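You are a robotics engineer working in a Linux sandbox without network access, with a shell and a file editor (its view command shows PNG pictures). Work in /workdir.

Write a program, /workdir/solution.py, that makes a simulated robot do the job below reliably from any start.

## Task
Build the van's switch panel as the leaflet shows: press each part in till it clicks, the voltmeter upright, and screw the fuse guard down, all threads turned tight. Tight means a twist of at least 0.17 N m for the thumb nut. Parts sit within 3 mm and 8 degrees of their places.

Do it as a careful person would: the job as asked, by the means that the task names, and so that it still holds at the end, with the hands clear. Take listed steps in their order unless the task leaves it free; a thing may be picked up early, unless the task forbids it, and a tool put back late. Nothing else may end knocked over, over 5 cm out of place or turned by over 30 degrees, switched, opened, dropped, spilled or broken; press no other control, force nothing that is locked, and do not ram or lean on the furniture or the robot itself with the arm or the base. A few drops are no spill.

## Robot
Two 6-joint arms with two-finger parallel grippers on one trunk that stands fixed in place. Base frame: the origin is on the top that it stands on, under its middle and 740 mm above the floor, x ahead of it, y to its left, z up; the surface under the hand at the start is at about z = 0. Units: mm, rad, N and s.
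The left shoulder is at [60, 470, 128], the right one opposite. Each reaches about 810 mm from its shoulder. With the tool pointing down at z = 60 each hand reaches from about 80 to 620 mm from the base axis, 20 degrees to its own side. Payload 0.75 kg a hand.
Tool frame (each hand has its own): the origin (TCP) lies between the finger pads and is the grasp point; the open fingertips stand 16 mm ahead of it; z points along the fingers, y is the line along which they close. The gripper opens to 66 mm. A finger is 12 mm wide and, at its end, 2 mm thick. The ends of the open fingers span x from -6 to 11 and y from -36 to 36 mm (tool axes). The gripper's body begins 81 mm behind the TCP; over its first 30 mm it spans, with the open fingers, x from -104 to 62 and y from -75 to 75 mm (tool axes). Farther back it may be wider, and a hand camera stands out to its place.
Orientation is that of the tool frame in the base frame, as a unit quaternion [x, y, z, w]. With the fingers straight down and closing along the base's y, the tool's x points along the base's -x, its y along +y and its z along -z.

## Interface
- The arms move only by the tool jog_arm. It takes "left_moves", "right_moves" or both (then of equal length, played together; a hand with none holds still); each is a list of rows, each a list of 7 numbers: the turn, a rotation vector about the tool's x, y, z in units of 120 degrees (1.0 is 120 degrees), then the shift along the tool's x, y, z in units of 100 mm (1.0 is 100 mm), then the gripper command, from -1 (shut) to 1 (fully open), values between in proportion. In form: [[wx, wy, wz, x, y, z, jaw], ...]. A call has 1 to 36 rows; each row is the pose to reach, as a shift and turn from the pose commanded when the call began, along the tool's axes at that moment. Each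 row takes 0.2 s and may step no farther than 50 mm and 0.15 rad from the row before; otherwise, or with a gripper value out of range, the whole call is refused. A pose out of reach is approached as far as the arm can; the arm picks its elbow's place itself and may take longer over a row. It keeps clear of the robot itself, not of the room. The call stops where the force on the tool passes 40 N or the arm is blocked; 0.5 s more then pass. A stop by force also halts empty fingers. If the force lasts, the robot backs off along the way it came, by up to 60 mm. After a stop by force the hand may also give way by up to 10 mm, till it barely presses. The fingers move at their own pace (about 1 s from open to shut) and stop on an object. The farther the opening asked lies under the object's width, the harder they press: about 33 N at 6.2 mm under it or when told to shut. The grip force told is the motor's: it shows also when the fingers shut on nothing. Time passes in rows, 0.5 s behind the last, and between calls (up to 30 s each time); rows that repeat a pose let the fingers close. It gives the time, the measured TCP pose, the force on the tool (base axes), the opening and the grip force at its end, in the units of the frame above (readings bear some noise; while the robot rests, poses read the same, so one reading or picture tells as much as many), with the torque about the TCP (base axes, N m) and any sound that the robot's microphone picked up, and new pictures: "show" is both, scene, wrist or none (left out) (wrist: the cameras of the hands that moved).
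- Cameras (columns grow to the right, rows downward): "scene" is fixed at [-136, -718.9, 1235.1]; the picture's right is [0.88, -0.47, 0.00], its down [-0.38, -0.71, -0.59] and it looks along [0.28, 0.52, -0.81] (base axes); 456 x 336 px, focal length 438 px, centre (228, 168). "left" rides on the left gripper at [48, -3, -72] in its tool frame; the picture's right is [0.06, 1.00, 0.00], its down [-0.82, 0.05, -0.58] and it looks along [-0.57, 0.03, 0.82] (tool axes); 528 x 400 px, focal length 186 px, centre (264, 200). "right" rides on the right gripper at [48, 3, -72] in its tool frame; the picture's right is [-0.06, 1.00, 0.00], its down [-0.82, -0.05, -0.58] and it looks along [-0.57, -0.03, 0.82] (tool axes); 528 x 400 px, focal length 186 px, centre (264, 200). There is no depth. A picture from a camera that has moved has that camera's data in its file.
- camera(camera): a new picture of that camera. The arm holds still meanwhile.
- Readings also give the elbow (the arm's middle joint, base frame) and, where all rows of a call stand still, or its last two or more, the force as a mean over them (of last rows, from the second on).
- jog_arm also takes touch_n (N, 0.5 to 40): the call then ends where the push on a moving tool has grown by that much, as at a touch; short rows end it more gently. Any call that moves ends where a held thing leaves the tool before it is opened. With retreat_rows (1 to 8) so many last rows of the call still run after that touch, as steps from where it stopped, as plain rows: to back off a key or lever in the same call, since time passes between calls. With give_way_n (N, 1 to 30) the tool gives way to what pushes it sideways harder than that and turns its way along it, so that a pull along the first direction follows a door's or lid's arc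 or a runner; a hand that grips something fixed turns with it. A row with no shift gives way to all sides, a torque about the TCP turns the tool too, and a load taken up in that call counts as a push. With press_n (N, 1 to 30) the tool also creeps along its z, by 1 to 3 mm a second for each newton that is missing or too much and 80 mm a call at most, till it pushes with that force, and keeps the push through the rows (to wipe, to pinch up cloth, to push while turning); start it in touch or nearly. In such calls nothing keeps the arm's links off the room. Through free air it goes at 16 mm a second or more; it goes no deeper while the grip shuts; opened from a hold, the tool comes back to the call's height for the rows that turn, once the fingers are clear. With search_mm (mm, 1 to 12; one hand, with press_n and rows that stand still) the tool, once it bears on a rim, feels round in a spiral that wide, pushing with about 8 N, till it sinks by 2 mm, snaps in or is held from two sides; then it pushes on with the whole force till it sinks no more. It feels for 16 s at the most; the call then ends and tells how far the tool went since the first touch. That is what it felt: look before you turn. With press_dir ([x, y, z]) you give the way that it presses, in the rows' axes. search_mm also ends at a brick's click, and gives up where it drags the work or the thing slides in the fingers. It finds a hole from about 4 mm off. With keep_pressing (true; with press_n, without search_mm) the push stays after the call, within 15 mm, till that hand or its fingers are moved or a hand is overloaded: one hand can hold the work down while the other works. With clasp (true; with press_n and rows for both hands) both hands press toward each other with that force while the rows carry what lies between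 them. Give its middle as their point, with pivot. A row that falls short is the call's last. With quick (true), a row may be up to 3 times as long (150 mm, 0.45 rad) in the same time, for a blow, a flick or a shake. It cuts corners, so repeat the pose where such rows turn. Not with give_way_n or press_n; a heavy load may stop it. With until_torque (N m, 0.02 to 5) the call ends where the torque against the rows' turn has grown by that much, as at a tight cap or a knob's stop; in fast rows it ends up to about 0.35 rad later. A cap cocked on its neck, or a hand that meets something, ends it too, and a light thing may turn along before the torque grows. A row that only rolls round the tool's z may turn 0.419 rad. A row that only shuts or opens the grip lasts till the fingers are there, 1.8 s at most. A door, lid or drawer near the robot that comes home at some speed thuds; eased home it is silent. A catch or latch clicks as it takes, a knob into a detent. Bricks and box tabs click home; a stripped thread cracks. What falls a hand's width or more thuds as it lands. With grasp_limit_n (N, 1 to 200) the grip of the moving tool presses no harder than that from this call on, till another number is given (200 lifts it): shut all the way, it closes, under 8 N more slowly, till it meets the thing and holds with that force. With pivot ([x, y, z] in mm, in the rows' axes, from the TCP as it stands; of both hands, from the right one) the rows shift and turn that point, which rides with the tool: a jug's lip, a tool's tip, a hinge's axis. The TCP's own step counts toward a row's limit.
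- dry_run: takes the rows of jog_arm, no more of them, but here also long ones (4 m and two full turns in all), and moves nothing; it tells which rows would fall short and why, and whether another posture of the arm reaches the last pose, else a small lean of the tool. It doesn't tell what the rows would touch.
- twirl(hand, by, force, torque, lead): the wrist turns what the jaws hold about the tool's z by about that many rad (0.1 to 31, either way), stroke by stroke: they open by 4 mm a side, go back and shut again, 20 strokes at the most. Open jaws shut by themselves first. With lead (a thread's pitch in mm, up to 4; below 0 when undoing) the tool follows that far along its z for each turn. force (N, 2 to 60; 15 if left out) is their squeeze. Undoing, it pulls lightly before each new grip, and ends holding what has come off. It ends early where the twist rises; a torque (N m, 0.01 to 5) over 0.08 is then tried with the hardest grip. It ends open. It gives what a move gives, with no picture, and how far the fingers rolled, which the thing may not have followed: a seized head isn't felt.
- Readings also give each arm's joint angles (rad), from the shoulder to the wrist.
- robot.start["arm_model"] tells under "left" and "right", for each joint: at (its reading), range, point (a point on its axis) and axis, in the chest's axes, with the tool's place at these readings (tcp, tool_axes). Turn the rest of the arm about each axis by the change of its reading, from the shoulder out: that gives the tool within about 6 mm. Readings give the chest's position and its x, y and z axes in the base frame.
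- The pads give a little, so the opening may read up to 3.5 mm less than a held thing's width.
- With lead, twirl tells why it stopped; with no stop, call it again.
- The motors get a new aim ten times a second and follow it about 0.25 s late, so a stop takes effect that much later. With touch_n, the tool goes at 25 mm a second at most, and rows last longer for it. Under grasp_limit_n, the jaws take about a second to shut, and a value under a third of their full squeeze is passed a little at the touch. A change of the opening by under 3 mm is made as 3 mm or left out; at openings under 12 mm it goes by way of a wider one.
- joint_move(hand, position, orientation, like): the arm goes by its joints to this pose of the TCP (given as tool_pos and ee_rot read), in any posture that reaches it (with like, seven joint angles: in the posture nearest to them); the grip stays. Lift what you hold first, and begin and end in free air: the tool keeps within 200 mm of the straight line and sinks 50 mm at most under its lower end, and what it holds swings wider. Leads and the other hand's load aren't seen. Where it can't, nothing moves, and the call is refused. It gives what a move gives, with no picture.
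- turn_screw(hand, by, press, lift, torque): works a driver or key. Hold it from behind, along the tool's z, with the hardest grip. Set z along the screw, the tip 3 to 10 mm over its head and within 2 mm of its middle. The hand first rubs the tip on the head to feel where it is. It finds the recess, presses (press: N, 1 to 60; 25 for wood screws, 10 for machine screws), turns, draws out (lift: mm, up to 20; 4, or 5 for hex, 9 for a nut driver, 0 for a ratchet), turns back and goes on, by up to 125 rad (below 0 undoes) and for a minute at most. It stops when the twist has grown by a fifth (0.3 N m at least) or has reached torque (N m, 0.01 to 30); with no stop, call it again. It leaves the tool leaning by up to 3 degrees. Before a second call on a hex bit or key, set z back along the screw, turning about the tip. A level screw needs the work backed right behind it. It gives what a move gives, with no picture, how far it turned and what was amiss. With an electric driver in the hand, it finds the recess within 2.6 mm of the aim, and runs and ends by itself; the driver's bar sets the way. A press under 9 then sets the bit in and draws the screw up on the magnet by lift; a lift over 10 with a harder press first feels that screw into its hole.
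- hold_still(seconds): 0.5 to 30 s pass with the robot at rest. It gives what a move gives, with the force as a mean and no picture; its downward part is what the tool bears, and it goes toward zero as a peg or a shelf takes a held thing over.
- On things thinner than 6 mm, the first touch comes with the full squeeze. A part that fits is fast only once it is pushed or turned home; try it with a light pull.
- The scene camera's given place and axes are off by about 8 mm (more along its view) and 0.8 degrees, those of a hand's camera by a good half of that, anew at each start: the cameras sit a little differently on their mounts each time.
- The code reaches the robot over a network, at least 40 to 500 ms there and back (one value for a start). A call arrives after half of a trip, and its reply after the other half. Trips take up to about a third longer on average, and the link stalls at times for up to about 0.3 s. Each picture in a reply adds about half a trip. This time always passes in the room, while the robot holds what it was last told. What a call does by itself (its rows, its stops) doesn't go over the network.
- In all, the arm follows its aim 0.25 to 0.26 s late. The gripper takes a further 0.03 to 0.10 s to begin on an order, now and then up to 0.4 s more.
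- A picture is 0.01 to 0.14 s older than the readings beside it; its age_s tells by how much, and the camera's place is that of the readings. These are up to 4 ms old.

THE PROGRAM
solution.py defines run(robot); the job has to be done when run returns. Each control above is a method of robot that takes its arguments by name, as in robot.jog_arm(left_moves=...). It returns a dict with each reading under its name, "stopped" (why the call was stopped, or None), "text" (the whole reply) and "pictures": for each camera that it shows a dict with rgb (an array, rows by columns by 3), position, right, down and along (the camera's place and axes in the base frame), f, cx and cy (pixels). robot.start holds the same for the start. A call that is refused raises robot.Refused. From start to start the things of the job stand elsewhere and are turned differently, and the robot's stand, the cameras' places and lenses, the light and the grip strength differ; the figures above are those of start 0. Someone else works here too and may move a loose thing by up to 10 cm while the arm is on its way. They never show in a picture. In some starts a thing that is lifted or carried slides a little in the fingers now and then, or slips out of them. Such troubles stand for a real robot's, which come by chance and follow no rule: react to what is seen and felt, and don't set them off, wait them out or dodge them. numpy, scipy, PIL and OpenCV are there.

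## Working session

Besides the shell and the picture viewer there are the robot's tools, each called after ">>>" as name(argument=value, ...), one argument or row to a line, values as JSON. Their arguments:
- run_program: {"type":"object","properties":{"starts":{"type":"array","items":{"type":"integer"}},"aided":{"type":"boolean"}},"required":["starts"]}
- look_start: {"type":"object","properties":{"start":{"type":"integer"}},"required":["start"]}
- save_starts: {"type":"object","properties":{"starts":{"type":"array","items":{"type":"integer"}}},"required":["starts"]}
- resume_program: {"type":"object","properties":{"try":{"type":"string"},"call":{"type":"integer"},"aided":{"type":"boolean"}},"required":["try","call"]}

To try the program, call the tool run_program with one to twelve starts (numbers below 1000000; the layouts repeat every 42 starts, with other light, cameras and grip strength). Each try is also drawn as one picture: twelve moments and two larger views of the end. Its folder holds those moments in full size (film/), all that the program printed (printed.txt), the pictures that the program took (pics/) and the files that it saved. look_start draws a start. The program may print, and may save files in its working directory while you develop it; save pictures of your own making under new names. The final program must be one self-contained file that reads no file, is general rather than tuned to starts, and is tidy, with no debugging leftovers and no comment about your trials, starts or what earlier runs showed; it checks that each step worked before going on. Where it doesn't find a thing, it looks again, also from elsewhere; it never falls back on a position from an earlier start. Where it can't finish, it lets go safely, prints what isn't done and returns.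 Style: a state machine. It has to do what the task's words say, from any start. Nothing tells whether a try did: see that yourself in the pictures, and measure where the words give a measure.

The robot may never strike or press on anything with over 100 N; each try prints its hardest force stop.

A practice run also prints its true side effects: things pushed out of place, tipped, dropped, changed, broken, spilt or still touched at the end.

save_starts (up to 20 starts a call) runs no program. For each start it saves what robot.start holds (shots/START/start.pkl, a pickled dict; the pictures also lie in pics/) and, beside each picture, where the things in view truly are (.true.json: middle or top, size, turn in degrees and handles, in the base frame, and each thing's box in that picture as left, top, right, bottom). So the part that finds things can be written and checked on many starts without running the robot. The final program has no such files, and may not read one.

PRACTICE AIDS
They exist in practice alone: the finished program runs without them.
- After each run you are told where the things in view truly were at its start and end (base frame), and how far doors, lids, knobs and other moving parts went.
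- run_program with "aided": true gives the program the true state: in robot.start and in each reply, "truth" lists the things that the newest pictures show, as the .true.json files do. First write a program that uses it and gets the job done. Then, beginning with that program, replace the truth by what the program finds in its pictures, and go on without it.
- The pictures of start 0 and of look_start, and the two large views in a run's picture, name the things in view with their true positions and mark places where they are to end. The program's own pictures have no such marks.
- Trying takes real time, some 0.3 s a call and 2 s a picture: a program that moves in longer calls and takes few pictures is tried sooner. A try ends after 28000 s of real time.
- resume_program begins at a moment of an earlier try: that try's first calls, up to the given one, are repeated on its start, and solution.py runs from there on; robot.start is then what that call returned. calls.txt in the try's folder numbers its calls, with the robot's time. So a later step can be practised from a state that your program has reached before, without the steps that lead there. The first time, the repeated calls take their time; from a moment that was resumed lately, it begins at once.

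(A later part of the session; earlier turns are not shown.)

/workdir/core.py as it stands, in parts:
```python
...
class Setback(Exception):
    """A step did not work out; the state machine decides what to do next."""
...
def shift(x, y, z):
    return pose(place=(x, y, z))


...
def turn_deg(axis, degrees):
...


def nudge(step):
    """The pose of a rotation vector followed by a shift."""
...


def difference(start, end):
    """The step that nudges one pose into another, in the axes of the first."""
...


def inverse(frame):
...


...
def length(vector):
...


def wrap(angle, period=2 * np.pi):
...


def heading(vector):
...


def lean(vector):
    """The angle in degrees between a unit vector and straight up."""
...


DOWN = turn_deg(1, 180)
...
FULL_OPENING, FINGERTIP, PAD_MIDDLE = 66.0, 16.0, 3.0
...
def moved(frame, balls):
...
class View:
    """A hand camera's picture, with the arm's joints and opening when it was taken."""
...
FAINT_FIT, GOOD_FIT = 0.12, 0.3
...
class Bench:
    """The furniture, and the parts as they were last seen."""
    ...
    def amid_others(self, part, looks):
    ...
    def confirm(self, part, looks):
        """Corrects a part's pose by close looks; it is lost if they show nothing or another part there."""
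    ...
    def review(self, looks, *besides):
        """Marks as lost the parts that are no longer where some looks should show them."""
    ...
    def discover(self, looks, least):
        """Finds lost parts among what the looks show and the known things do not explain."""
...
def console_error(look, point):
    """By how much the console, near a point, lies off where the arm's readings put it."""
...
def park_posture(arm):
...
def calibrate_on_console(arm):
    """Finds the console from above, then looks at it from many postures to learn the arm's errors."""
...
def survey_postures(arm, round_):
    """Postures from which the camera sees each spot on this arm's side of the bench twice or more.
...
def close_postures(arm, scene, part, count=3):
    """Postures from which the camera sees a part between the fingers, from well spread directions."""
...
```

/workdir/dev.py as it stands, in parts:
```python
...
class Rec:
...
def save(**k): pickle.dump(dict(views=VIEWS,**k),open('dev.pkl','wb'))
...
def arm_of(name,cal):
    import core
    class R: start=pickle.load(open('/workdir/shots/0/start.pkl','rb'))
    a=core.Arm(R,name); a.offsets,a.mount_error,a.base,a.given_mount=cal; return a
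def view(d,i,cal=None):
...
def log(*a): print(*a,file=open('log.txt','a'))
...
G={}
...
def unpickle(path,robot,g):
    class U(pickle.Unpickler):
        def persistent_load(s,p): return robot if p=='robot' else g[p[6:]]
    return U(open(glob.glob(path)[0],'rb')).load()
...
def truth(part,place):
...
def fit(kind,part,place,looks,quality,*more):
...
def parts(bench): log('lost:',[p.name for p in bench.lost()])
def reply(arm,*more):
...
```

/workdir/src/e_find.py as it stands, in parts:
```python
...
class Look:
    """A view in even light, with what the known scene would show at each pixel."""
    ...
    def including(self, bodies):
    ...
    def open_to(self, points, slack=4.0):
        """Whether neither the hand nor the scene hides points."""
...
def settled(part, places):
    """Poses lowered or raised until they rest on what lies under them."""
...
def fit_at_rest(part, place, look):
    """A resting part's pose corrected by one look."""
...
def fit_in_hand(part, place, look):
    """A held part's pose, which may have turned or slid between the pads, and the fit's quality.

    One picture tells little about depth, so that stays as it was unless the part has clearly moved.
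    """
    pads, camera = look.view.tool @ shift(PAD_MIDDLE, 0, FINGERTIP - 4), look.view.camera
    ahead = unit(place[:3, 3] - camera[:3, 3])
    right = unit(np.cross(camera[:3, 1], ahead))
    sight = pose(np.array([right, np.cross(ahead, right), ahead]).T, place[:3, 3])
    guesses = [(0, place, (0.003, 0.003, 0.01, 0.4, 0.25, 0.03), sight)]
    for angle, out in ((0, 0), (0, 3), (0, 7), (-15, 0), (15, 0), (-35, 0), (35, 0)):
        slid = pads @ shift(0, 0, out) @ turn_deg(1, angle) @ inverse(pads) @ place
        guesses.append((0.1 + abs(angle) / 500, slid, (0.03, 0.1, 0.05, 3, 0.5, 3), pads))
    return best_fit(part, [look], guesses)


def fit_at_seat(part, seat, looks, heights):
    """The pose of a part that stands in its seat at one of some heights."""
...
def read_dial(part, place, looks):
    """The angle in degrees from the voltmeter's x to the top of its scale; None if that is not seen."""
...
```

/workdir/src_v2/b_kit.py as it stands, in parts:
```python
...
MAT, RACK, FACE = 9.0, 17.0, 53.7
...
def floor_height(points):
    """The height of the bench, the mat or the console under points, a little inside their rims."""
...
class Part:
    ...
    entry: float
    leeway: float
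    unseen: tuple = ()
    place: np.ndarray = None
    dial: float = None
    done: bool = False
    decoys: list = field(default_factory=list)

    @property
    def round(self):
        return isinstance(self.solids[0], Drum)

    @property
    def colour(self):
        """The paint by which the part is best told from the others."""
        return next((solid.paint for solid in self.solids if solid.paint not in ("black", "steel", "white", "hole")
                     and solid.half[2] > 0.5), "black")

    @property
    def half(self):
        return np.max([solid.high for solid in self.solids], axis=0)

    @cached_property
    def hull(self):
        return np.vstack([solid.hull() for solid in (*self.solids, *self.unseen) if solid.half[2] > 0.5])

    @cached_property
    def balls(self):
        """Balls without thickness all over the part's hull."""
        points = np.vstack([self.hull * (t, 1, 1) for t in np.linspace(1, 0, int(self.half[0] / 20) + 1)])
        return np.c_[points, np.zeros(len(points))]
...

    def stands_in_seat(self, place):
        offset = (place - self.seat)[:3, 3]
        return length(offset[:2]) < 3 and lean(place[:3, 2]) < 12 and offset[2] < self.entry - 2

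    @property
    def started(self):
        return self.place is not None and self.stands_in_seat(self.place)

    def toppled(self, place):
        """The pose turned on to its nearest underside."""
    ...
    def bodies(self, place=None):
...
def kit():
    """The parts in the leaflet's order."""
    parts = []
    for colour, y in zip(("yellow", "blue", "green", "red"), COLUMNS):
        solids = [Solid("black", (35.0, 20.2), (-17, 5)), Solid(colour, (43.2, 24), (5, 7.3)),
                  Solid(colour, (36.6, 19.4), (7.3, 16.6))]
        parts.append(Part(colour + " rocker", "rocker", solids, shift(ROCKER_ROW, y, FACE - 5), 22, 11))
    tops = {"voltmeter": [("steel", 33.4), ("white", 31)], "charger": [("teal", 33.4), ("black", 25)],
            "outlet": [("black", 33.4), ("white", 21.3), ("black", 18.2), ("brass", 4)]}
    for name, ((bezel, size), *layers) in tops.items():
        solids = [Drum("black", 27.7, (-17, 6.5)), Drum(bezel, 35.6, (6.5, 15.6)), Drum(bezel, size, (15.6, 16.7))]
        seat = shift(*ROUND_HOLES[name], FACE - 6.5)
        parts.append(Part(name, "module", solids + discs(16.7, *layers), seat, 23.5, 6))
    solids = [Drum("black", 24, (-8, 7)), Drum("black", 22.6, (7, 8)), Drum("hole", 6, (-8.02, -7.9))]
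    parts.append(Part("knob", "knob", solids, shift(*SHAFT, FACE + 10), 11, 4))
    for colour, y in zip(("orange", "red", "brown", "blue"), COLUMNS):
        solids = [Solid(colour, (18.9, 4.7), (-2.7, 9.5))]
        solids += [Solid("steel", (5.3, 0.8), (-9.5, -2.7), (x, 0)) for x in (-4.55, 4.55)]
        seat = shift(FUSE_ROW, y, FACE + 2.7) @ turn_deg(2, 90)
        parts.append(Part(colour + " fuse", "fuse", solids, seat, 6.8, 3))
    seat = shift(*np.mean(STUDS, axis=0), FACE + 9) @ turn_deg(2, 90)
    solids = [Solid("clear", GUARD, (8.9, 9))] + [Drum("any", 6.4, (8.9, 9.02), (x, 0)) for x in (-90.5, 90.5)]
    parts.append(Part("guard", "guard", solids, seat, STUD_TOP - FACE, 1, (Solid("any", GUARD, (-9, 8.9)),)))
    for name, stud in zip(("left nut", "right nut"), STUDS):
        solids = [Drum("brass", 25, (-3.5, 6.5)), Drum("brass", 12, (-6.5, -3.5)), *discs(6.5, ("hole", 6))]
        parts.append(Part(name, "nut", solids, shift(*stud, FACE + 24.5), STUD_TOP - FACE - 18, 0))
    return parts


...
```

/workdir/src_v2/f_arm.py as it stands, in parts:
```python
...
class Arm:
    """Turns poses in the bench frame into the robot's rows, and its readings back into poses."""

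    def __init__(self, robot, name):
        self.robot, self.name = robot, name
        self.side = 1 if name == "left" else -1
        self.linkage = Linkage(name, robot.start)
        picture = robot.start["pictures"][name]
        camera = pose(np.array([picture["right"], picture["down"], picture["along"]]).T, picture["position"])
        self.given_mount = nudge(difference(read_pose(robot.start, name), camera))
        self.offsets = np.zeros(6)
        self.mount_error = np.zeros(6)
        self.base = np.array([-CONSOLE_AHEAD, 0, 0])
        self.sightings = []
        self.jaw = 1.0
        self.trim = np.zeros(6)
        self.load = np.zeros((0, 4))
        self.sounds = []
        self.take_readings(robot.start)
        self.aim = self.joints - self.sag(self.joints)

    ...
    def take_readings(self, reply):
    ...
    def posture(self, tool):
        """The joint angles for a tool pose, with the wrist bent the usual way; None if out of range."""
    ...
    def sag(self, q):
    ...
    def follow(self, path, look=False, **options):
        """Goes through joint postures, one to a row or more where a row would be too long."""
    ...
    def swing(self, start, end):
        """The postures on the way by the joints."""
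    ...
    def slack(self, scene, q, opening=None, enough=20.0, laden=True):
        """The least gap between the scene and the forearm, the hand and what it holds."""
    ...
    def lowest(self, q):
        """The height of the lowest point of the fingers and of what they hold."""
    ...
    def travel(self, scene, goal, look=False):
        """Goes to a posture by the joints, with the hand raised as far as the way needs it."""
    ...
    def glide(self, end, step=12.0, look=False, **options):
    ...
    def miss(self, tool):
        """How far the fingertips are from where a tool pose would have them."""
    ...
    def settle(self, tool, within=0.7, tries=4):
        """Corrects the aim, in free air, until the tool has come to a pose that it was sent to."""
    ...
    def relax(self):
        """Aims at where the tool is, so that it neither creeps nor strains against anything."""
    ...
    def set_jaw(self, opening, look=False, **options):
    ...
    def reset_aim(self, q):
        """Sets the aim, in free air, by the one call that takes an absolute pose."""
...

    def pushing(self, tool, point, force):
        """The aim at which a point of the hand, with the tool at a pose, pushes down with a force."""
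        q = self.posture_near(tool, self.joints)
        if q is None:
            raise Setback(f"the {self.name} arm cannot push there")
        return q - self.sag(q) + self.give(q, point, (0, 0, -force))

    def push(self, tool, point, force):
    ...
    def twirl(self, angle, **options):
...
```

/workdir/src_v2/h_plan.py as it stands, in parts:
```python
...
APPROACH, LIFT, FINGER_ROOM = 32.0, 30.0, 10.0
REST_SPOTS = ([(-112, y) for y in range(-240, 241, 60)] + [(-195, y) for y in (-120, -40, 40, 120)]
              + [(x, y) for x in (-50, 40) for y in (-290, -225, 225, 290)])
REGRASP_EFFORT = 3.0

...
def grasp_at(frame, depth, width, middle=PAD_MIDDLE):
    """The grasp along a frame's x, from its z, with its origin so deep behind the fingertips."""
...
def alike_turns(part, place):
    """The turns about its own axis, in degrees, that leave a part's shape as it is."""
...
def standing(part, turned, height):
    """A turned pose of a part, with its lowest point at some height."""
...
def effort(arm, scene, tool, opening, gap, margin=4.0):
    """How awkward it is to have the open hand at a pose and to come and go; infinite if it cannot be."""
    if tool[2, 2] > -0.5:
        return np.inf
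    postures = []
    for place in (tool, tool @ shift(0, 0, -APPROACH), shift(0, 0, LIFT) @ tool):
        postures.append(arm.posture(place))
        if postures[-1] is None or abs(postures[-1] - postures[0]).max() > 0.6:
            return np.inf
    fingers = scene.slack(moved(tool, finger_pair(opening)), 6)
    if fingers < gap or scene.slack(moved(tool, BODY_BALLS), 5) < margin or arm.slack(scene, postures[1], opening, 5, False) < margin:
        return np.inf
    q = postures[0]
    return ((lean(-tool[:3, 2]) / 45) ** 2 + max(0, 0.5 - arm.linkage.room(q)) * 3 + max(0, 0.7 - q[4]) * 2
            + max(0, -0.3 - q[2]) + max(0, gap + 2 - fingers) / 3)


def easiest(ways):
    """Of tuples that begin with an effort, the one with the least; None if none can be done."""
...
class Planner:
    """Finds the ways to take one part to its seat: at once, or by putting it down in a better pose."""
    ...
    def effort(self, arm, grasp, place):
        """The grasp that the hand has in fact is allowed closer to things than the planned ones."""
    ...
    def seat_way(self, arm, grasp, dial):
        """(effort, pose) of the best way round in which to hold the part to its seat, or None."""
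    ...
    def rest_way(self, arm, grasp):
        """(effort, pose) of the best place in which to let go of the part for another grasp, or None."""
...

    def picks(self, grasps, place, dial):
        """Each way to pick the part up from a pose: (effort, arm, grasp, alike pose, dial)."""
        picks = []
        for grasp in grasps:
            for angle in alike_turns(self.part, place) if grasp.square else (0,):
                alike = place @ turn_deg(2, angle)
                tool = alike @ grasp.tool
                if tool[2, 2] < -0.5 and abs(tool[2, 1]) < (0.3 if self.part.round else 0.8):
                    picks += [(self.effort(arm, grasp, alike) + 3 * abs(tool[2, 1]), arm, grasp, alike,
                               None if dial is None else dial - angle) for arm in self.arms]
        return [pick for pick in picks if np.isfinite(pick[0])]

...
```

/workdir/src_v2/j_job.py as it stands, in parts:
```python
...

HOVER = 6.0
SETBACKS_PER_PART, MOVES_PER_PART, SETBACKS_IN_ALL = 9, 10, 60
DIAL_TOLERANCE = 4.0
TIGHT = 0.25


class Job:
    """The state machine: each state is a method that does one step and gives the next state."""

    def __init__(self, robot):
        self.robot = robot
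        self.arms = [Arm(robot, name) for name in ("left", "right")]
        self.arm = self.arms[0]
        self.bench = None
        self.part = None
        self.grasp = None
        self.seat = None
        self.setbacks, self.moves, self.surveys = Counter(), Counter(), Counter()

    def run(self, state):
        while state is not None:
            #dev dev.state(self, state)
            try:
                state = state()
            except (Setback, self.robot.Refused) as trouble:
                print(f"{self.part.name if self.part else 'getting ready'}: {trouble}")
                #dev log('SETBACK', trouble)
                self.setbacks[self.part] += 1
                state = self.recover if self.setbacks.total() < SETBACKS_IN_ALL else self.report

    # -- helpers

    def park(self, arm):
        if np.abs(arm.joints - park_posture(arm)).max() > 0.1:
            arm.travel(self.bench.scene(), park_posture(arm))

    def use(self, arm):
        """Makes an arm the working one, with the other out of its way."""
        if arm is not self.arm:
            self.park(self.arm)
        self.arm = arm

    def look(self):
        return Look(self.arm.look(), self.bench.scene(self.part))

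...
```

```bash
cd /workdir && python3 - <<'E'
def edit(f,*pairs):
    s=open('src/'+f).read()
    for a,b in pairs:
        assert s.count(a)==1,(f,s.count(a),a); s=s.replace(a,b)
    open('src/'+f,'w').write(s)
edit('e_find.py',('guesses.append((0.1 + abs(angle) / 500','guesses.append((0.14 + abs(angle) / 600'))
edit('b_kit.py',('''    def stands_in_seat(self, place):
        offset = (place - self.seat)[:3, 3]
        return length(offset[:2]) < 3 and lean(place[:3, 2]) < 12 and offset[2] < self.entry - 2

    @property
    def started(self):
        return self.place is not None and self.stands_in_seat(self.place)
''','''    @property
    def halfway(self):
        """The height above its seat under which the part has surely found its way in."""
        return (self.entry + self.leeway) / 2

    @property
    def started(self):
        """Whether the part was last seen standing in its seat, whether or not it is home."""
        offset = (self.place - self.seat)[:3, 3]
        return length(offset[:2]) < 3 and lean(self.place[:3, 2]) < 14 and offset[2] < self.halfway + 2

    def askew(self, place):
        """By how many degrees a pose turns the voltmeter's scale from upright."""
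        return wrap(np.degrees(heading(place[:3, 0])) + self.dial, 360)
'''),('solids, seat, 6.8, 3))','solids, seat, 6.8, 3.4))'))
edit('f_arm.py',('''    def __init__(self, robot, name):
        self.robot, self.name = robot, name
''','''    def __init__(self, robot, name, sounds):
        self.robot, self.name, self.sounds = robot, name, sounds
'''),('''        self.sounds = []
''',''),
('''    def pushing(self, tool''','''    def lower(self, tool, start, end):
        """Lowers the tool from one height over a pose to another, until it bears; gives the height reached."""
        for wanted in (start - 4.5, start - 7, *np.arange(start - 11, end, -4), end):
            self.glide(shift(0, 0, max(wanted, end)) @ tool, 2.5)
            height = (self.tool - tool)[2, 3]
            #dev log('lower', round(wanted, 1), (self.tool - tool)[:3, 3], self.force)
            if height > wanted + 2 or wanted <= end:
                return height

    def pushing(self, tool'''),
('''    def look(self):
        return View(''','''    def pause(self, seconds):
        self.take_readings(self.robot.hold_still(seconds=seconds))

    def look(self):
        return View('''))
edit('h_plan.py',('''    if tool[2, 2] > -0.5:
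        return np.inf''','''    if lean(-tool[:3, 2]) > STEEPEST_LEAN:
        return np.inf'''),('if tool[2, 2] < -0.5 and abs','if lean(-tool[:3, 2]) <= STEEPEST_LEAN and abs'),
('REGRASP_EFFORT = 3.0','REGRASP_EFFORT, STEEPEST_LEAN = 3.0, 57.0'),
('''    def picks(self, grasps''','''    def makeshift_rest(self, arm, grasp):
        """(effort, pose) of a place in which to set the part down however it hangs in the fingers, or None."""
        ways = []
        for spot, yaw, tilt in itertools.product(REST_SPOTS, range(0, 360, 45), (0, -25, 25)):
            hanging = turn_deg(2, yaw) @ turn_deg(1, tilt) @ DOWN @ inverse(grasp.tool)
            hanging[:3, 3] = (*spot, 0)
            place = standing(self.part, hanging, floor_height(np.r_[spot, 100]) + 3)
            if self.scene.slack(moved(shift(0, 0, 12) @ place, self.part.balls), 15) > 14:
                ways.append((self.effort(arm, grasp, place) + 20, place))
        return easiest(ways)

    def picks(self, grasps'''))
s=open('src/j_job.py').read()
i=s.index('HOVER = 6.0')
open('src/j_job.py','w').write(s[:i]+'''HOVER = 6.0
SETBACKS_PER_PART, MOVES_PER_PART, SETBACKS_IN_ALL = 12, 14, 80
DIAL_TOLERANCE = 4.0
TIGHT = 0.25
PECKS = ((0, 0), (0, 0.9), (0, -0.9), (0.9, 0.4), (-0.9, -0.4), (0, 1.8), (0, -1.8), (0, 2.6), (0, -2.6))


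class Job:
    """The state machine: each state is a method that does one step and gives the next state."""

    def __init__(self, robot):
        self.robot = robot
        self.sounds = []
        self.arms = [Arm(robot, name, self.sounds) for name in ("left", "right")]
        self.arm = self.arms[0]
        self.bench = None
        self.part = None
        self.grasp = None
        self.goal = None
        self.insertions = self.presses = 0
        self.setbacks, self.moves, self.surveys = Counter(), Counter(), Counter()

    def run(self, state):
        while state is not None:
            #dev dev.state(self, state)
            try:
                state = state()
            except (Setback, self.robot.Refused) as trouble:
                print(f"{self.part.name if self.part else 'getting ready'}: {trouble}")
                #dev log('SETBACK', trouble)
                self.setbacks[self.part] += 1
                state = self.recover if self.setbacks.total() < SETBACKS_IN_ALL else self.report

    # -- helpers

    def hopeless(self):
        return self.setbacks[self.part] >= SETBACKS_PER_PART or self.moves[self.part] >= MOVES_PER_PART

    def park(self, arm):
        if np.abs(arm.joints - park_posture(arm)).max() > 0.1:
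            arm.travel(self.bench.scene(), park_posture(arm))

    def use(self, arm):
        """Makes an arm the working one, with the other out of its way."""
        if arm is not self.arm:
            self.park(self.arm)
        self.arm = arm

    def look(self):
        return Look(self.arm.look(), self.bench.scene(self.part), glare=True)

    def move_to(self, tool):
        q = self.arm.posture(tool)
        if q is None:
            raise Setback(f"the {self.arm.name} arm does not reach there")
        self.arm.travel(self.bench.scene(), q)

    def hold(self, grasp):
        """Notes how the part is held, or with None that the hand is empty."""
        self.grasp = grasp
        self.arm.load = np.zeros((0, 4)) if grasp is None else moved(inverse(grasp.tool), self.part.balls)

    def held_place(self):
        return self.arm.tool @ inverse(self.grasp.tool)

    def holding(self):
        return self.grasp is not None and self.arm.opening > 3

    def check_grip(self, look):
        """Sees how the part now lies in the hand; tells whether that is much as it was."""
        part, expected = self.part, self.held_place()
        if not self.holding():
            raise Setback("it has left the fingers")
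        place, quality = fit_in_hand(part, expected, look)
        #dev dev.fit('hand', part, place, look, quality, difference(expected, place), self.arm.opening)
        square = self.grasp.square and abs(self.arm.opening - self.grasp.width) < 2.5
        place = place if quality > FAINT_FIT else expected
        self.hold(replace(self.grasp, tool=inverse(place) @ look.view.tool, square=square))
        if part.name == "voltmeter":
            dial = read_dial(part, place, [look])
            part.dial = part.dial if dial is None else dial
            #dev log('dial', dial)
        change = difference(expected, place)
        return length(change[:3]) < 0.1 and length(change[3:]) < 4

    def back_off(self, way):
        """Moves the hand straight by a shift in the bench frame, and sets its aim right."""
        self.arm.glide(shift(*way) @ self.arm.tool, 6)
        self.arm.reset_aim(self.arm.joints - self.arm.sag(self.arm.joints))

    def let_go(self):
        """Opens the fingers without a jolt and draws them back."""
        arm = self.arm
        arm.relax()
        self.part.place = self.held_place()
        arm.set_jaw(max(arm.opening, self.grasp.width) + self.grasp.room)
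        self.hold(None)
        self.back_off(-APPROACH * arm.tool[:3, 2])

    # -- getting ready

    def calibrate(self):
        for arm in self.arms:
            arm.reset_aim(park_posture(arm))
        for arm in self.arms:
            self.arm = arm
            calibrate_on_console(arm)
            arm.follow(arm.swing(arm.joints, park_posture(arm)))
            #dev log(arm.name, len(arm.sightings), np.degrees(arm.offsets), np.degrees(arm.mount_error[:3]), arm.mount_error[3:], arm.base)
        self.bench = Bench(np.mean([arm.base for arm in self.arms], axis=0))
        return self.survey

    def survey(self):
        """Looks over the bench: all of it at first, later until the part in turn is found."""
        bench, part, looks = self.bench, self.part, []
        for arm in sorted(self.arms, key=lambda arm: arm is not self.arm):
            self.use(arm)
            arm.set_jaw(FULL_OPENING)
            postures = survey_postures(arm, self.surveys[part])
            looks += bench.looks([arm.travel(bench.scene(), q, look=True) for q in postures])
            if part is not None:
                bench.review(looks)
                bench.discover(looks, GOOD_FIT if self.surveys[part] == 0 else FAINT_FIT)
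                if part.place is not None:
                    break
        if part is None:
            bench.discover(looks, GOOD_FIT)
        #dev dev.parts(bench)
        self.surveys[part] += 1
        return self.choose

    def choose(self):
        """Takes the next part in the leaflet's order."""
        self.part = part = next((part for part in self.bench.parts if not part.done), None)
        if part is None or self.hopeless():
            return self.finish
        if part.place is None:
            return self.survey if self.surveys[part] < 8 else self.finish
        return self.locate

    def locate(self):
        """Looks at the part from close by, and at what lies around it."""
        bench, part, spot = self.bench, self.part, self.part.place[:3, 3]
        for arm in sorted(self.arms, key=lambda arm: -arm.side * spot[1] - 60 * (arm is self.arm)):
            postures = close_postures(arm, bench.scene(part), part)
            if len(postures) > 1:
                break
        self.use(arm)
        arm.set_jaw(FULL_OPENING)
        looks = bench.looks([arm.travel(bench.scene(), q, look=True) for q in postures])
        bench.review(looks, part)
        bench.confirm(part, looks)
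        if part.place is None:
            bench.discover(looks, GOOD_FIT)
            raise Setback("it is not where it was seen")
        if part.name == "voltmeter":
            part.dial = read_dial(part, part.place, bench.amid_others(part, looks))
            #dev log('dial', part.dial)
        return self.fasten() if self.ready_to_fasten() and self.presses < 2 else self.pick

    # -- handling a part

    def pick(self):
        part = self.part
        way = Planner(self.arms, self.bench, part).pick(0.5 * (self.setbacks[part] + max(0, self.moves[part] - 2)))
        if way is None:
            raise Setback("there is no way to grip it")
        _, arm, grasp, part.place, part.dial = way
        #dev log('plan', round(way[0], 1), arm.name, 'tilt', round(grasp.tilt), 'lean', round(lean(-(part.place @ grasp.tool)[:3, 2])), grasp.square, grasp.room)
        self.use(arm)
        arm.set_jaw(grasp.width + grasp.room)
        self.move_to(part.place @ grasp.tool @ shift(0, 0, -APPROACH))
        look = self.look()
        place, quality = fit_at_rest(part, part.place, look)
        #dev dev.fit('pre', part, place, look, quality, place[:3, 3] - part.place[:3, 3])
        if quality < GOOD_FIT - 0.03 * self.setbacks[part]:
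            raise Setback("it does not lie as it did")
        part.place, tool = place, place @ grasp.tool
        arm.glide(tool @ shift(0, 0, -APPROACH + 6))
        arm.settle(tool @ shift(0, 0, -APPROACH + 6))
        arm.glide(tool, 6)
        if arm.miss(tool) < 3:
            arm.settle(tool, 1.0, 1)
        #dev log('at grasp', round(arm.miss(tool), 1), (arm.tool - tool)[:3, 3], arm.force)
        if arm.miss(tool) > 3:
            raise Setback("the fingers met something on their way")
        arm.set_jaw(0)
        #dev log('closed', arm.opening, grasp.width, (arm.tool - tool)[:3, 3])
        if not 0.66 * grasp.width < arm.opening < grasp.width + 3:
            arm.set_jaw(grasp.width + grasp.room)
            raise Setback("the fingers did not close on it")
        self.hold(replace(grasp, tool=grasp.tool @ nudge(difference(tool, arm.tool) * (0, 1, 0, 1, 0, 1))))
        part.place = None
        self.moves[part] += 1
        self.insertions = self.presses = 0
        self.sounds.clear()
        arm.glide(shift(0, 0, LIFT) @ tool, 6)
        return self.decide

    def decide(self):
        """With the part in the hand: to its seat, or down again for a better grasp."""
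        part, arm = self.part, self.arm
        self.check_grip(self.look())
        planner = Planner(self.arms, self.bench, part, held=True)
        to_seat = None
        if (part.name != "voltmeter" or part.dial is not None) and self.insertions < 3 and not self.hopeless():
            to_seat = planner.seat_way(arm, self.grasp, part.dial)
        way = to_seat if to_seat and to_seat[0] < 5 else easiest(filter(None, [to_seat, planner.rest_way(arm, self.grasp)]))
        way = way or planner.makeshift_rest(arm, self.grasp)
        #dev log('decide', way and round(way[0], 1), way and way[1][:3, 3], way and lean(-(way[1] @ self.grasp.tool)[:3, 2]))
        if way is None:
            raise Setback("there is no place for it")
        self.goal = way[1]
        return self.insert if way is to_seat else self.put_down

    def put_down(self):
        part, arm = self.part, self.arm
        self.move_to(shift(0, 0, 20) @ self.goal @ self.grasp.tool)
        if not self.check_grip(self.look()) and not self.hopeless():
            raise Setback("it has shifted in the fingers")
        tool = shift(0, 0, 0.3) @ self.goal @ self.grasp.tool
        arm.glide(tool, 4)
        #dev log('put', (arm.tool - tool)[:3, 3], arm.force)
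        self.let_go()
        part.place = settled(part, part.toppled(part.place))
        return self.choose

    def insert(self):
        """Holds the part over its seat, looks at both, and brings it in."""
        part, arm = self.part, self.arm
        self.insertions += 1
        self.move_to(shift(0, 0, part.entry + HOVER + 8) @ self.goal @ self.grasp.tool)
        arm.glide(shift(0, 0, part.entry + HOVER) @ self.goal @ self.grasp.tool, 4)
        look = self.look()
        if not self.check_grip(look) or not self.grasp.square:
            raise Setback("it has shifted in the fingers")
        seat = part.seat @ turn_deg(2, -part.dial) if part.name == "voltmeter" else self.goal
        error = console_error(look.including(part.bodies(self.held_place())), seat[:3, 3])
        #dev log('console', error)
        self.goal = shift(*error) @ seat
        if part.kind == "nut":
            return self.screw
        height = self.peck_in() if part.kind == "fuse" else self.feel_in()
        if height > part.halfway:
            raise Setback("it did not find its way in")
        if part.name == "voltmeter":
            self.set_upright()
        self.let_go()
        return self.inspect

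    def lower(self, aside=(0, 0)):
        """Lowers the part onto its seat, or a little aside; gives the height at which it stays."""
        part, arm = self.part, self.arm
        tool = self.goal @ shift(*aside, 0) @ self.grasp.tool
        arm.glide(shift(0, 0, part.entry + 2) @ tool, 4)
        arm.settle(shift(0, 0, part.entry + 2) @ tool)
        return arm.lower(tool, part.entry + 2, part.leeway - (part.kind == "fuse"))

    def peck_in(self):
        """A fuse would turn in the fingers if it were dragged, so it is set down at spot after spot."""
        for aside in PECKS:
            height = self.lower(aside)
            if height < self.part.halfway:
                break
        #dev self.check_grip(self.look())
        return height

    def feel_in(self):
        height = self.lower()
        for _ in range(3 if self.part.kind == "guard" else 1):
            if height > self.part.halfway:
                self.arm.feel_in(4, 10)
                #dev dev.reply(self.arm, difference(self.goal, self.held_place()))
                self.check_grip(self.look())
                height = (self.held_place() - self.goal)[2, 3]
        return height

    def set_upright(self):
        """Turns the voltmeter in its hole until its scale is upright."""
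        for _ in range(3):
            self.check_grip(self.look())
            askew = self.part.askew(self.held_place())
            #dev log('askew', askew)
            if abs(askew) < DIAL_TOLERANCE / 2:
                break
            self.arm.glide(self.held_place() @ turn_deg(2, -askew) @ self.grasp.tool)

    def inspect(self):
        """Looks at a part that was left standing in its seat."""
        part, look = self.part, self.look()
        place, quality = fit_at_seat(part, part.seat, [look], np.arange(0, part.halfway, 3))
        #dev dev.fit('seat', part, place, look, quality, difference(part.seat, place))
        if quality < GOOD_FIT:
            return self.locate
        part.place = place
        if part.name == "voltmeter":
            part.dial = read_dial(part, place, [look])
            #dev log('dial', part.dial)
        return self.fasten() if self.ready_to_fasten() else self.locate

    def ready_to_fasten(self):
        part = self.part
        if part.name == "voltmeter" and (part.dial is None or abs(part.askew(part.place)) > DIAL_TOLERANCE):
            return False
        return part.started

    def fasten(self):
        return self.done if self.part.kind == "guard" else self.press

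    def press(self):
        """Pushes the part home with the closed fingertips, ever harder until it clicks."""
        part, scene = self.part, self.bench.scene(self.part)
        self.presses += 1
        tools = [part.seat @ turn_deg(2, angle) @ grasp_at(shift(0, 0, part.half[2]), 0, 0).tool
                 for angle in alike_turns(part, part.seat)]
        way = easiest((effort(arm, scene, tool, 0, 0) + length(difference(arm.tool, tool)[:3]) / 4 + (arm is not self.arm), arm, tool)
                      for arm in self.arms for tool in tools)
        if way is None:
            raise Setback("no hand reaches it to press it")
        _, arm, home = way
        self.use(arm)
        height = (part.place - part.seat)[2, 3] + 3
        arm.open_to(0)
        self.move_to(shift(0, 0, height + 14) @ home)
        arm.set_jaw(0)
        arm.glide(shift(0, 0, height) @ home, 5)
        arm.settle(shift(0, 0, height) @ home)
        force = 0.0
        while force < 52 and arm.force[2] < 35 and height > -2:
            arm.push(shift(0, 0, max(height - 3, 0)) @ home, arm.tips, force)
            before, height = height, (arm.tool - home)[2, 3]
            #dev log('push', force, (arm.tool - home)[:3, 3], arm.force, arm.sounds)
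            if "snap" in self.sounds and height < 1.5 and before - height < 0.5:
                break
            force += 5 if before - height < 1.5 else 1
        arm.relax()
        self.back_off((0, 0, APPROACH))
        if abs(height) > 2 or "snap" not in self.sounds and self.presses < 2:
            raise Setback("it did not click home")
        return self.done

    def screw(self):
        raise Setback("not written")

    def done(self):
        self.part.done, self.part.place = True, self.part.seat
        self.presses = 0
        self.sounds.clear()
        return self.choose

    # -- trouble and the end

    def recover(self):
        """Gets the hand clear, with the part if it still holds it."""
        arm = self.arm
        if self.bench is None:
            return self.calibrate if self.setbacks[None] < 3 else self.report
        arm.relax()
        arm.pause(1.5)
        if not self.holding():
            self.hold(None)
        if arm.lowest(arm.joints) < FACE + 30:
            self.back_off((0, 0, LIFT) if self.holding() else -APPROACH * arm.tool[:3, 2])
        return self.decide if self.holding() else self.choose

    def finish(self):
        for arm in self.arms:
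            self.park(arm)
        return self.report

    def report(self):
        left = [part.name for part in (self.bench.parts if self.bench else kit()) if not part.done]
        print("Not done: " + ", ".join(left) if left else "The panel is built.")


def run(robot):
    job = Job(robot)
    job.run(job.calibrate)
''')
E
sed -i "s/a=core.Arm(R,name)/a=core.Arm(R,name,[])/" dev.py
cat > exp/sub.py <<'E'
import os
START=int(os.getcwd().split('start')[-1])
class Exp(Job):
    def screw(self):
        arm,part=self.arm,self.part
        h=self.lower(); self.check_grip(self.look())
        if START%2:
            arm.feel_in(3,6); dev.reply(arm,difference(self.goal,self.held_place())); log(arm.reply['text'][:300]); self.check_grip(self.look())
        for by in (3,6,31,31,31):
            arm.twirl(by,force=15,torque=TIGHT,lead=1.0)
            dev.reply(arm,(self.held_place()-self.goal)[:3,3],arm.reply[arm.name+'_moment']); log(arm.reply['text'][:400]); self.look(); log(dev.truth(part,part.seat))
            if arm.reply['stopped']: break
        self.let_go(); self.look(); log(dev.truth(part,part.seat))
        return self.done
    def choose(self):
        if not getattr(self,'cut',0):
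            self.cut=1
            keep=('fuse',) if START in FUSES else ('guard','nut')
            for p in self.bench.parts:
                if p.kind not in keep: p.done=True
        return Job.choose(self)
FUSES=(3,4,5,7)
def run(robot):
    robot=dev.Rec(robot); job=Exp(robot); dev.G['_g']['Exp']=Exp
    dev.STATE['stop']=lambda j,n: (dev.STATE.get('t') or 0)>1100
    try: job.run(job.calibrate)
    finally: dev.save()
E
python3 build.py sub; python3 -c "import solution"
```

```text
Traceback (most recent call last):
  File "<string>", line 1, in <module>
    import solution
  File "/workdir/solution.py", line 2277, in <module>
    START=int(os.getcwd().split('start')[-1])
ValueError: invalid literal for int() with base 10: '/workdir'
```

```bash
cd /workdir && sed -i "s/return robot if p=='robot' else g\[p\[6:\]\]/return robot if p=='robot' else g.get(p[6:],g['Job'])/" dev.py
```

```text
(no output)
```

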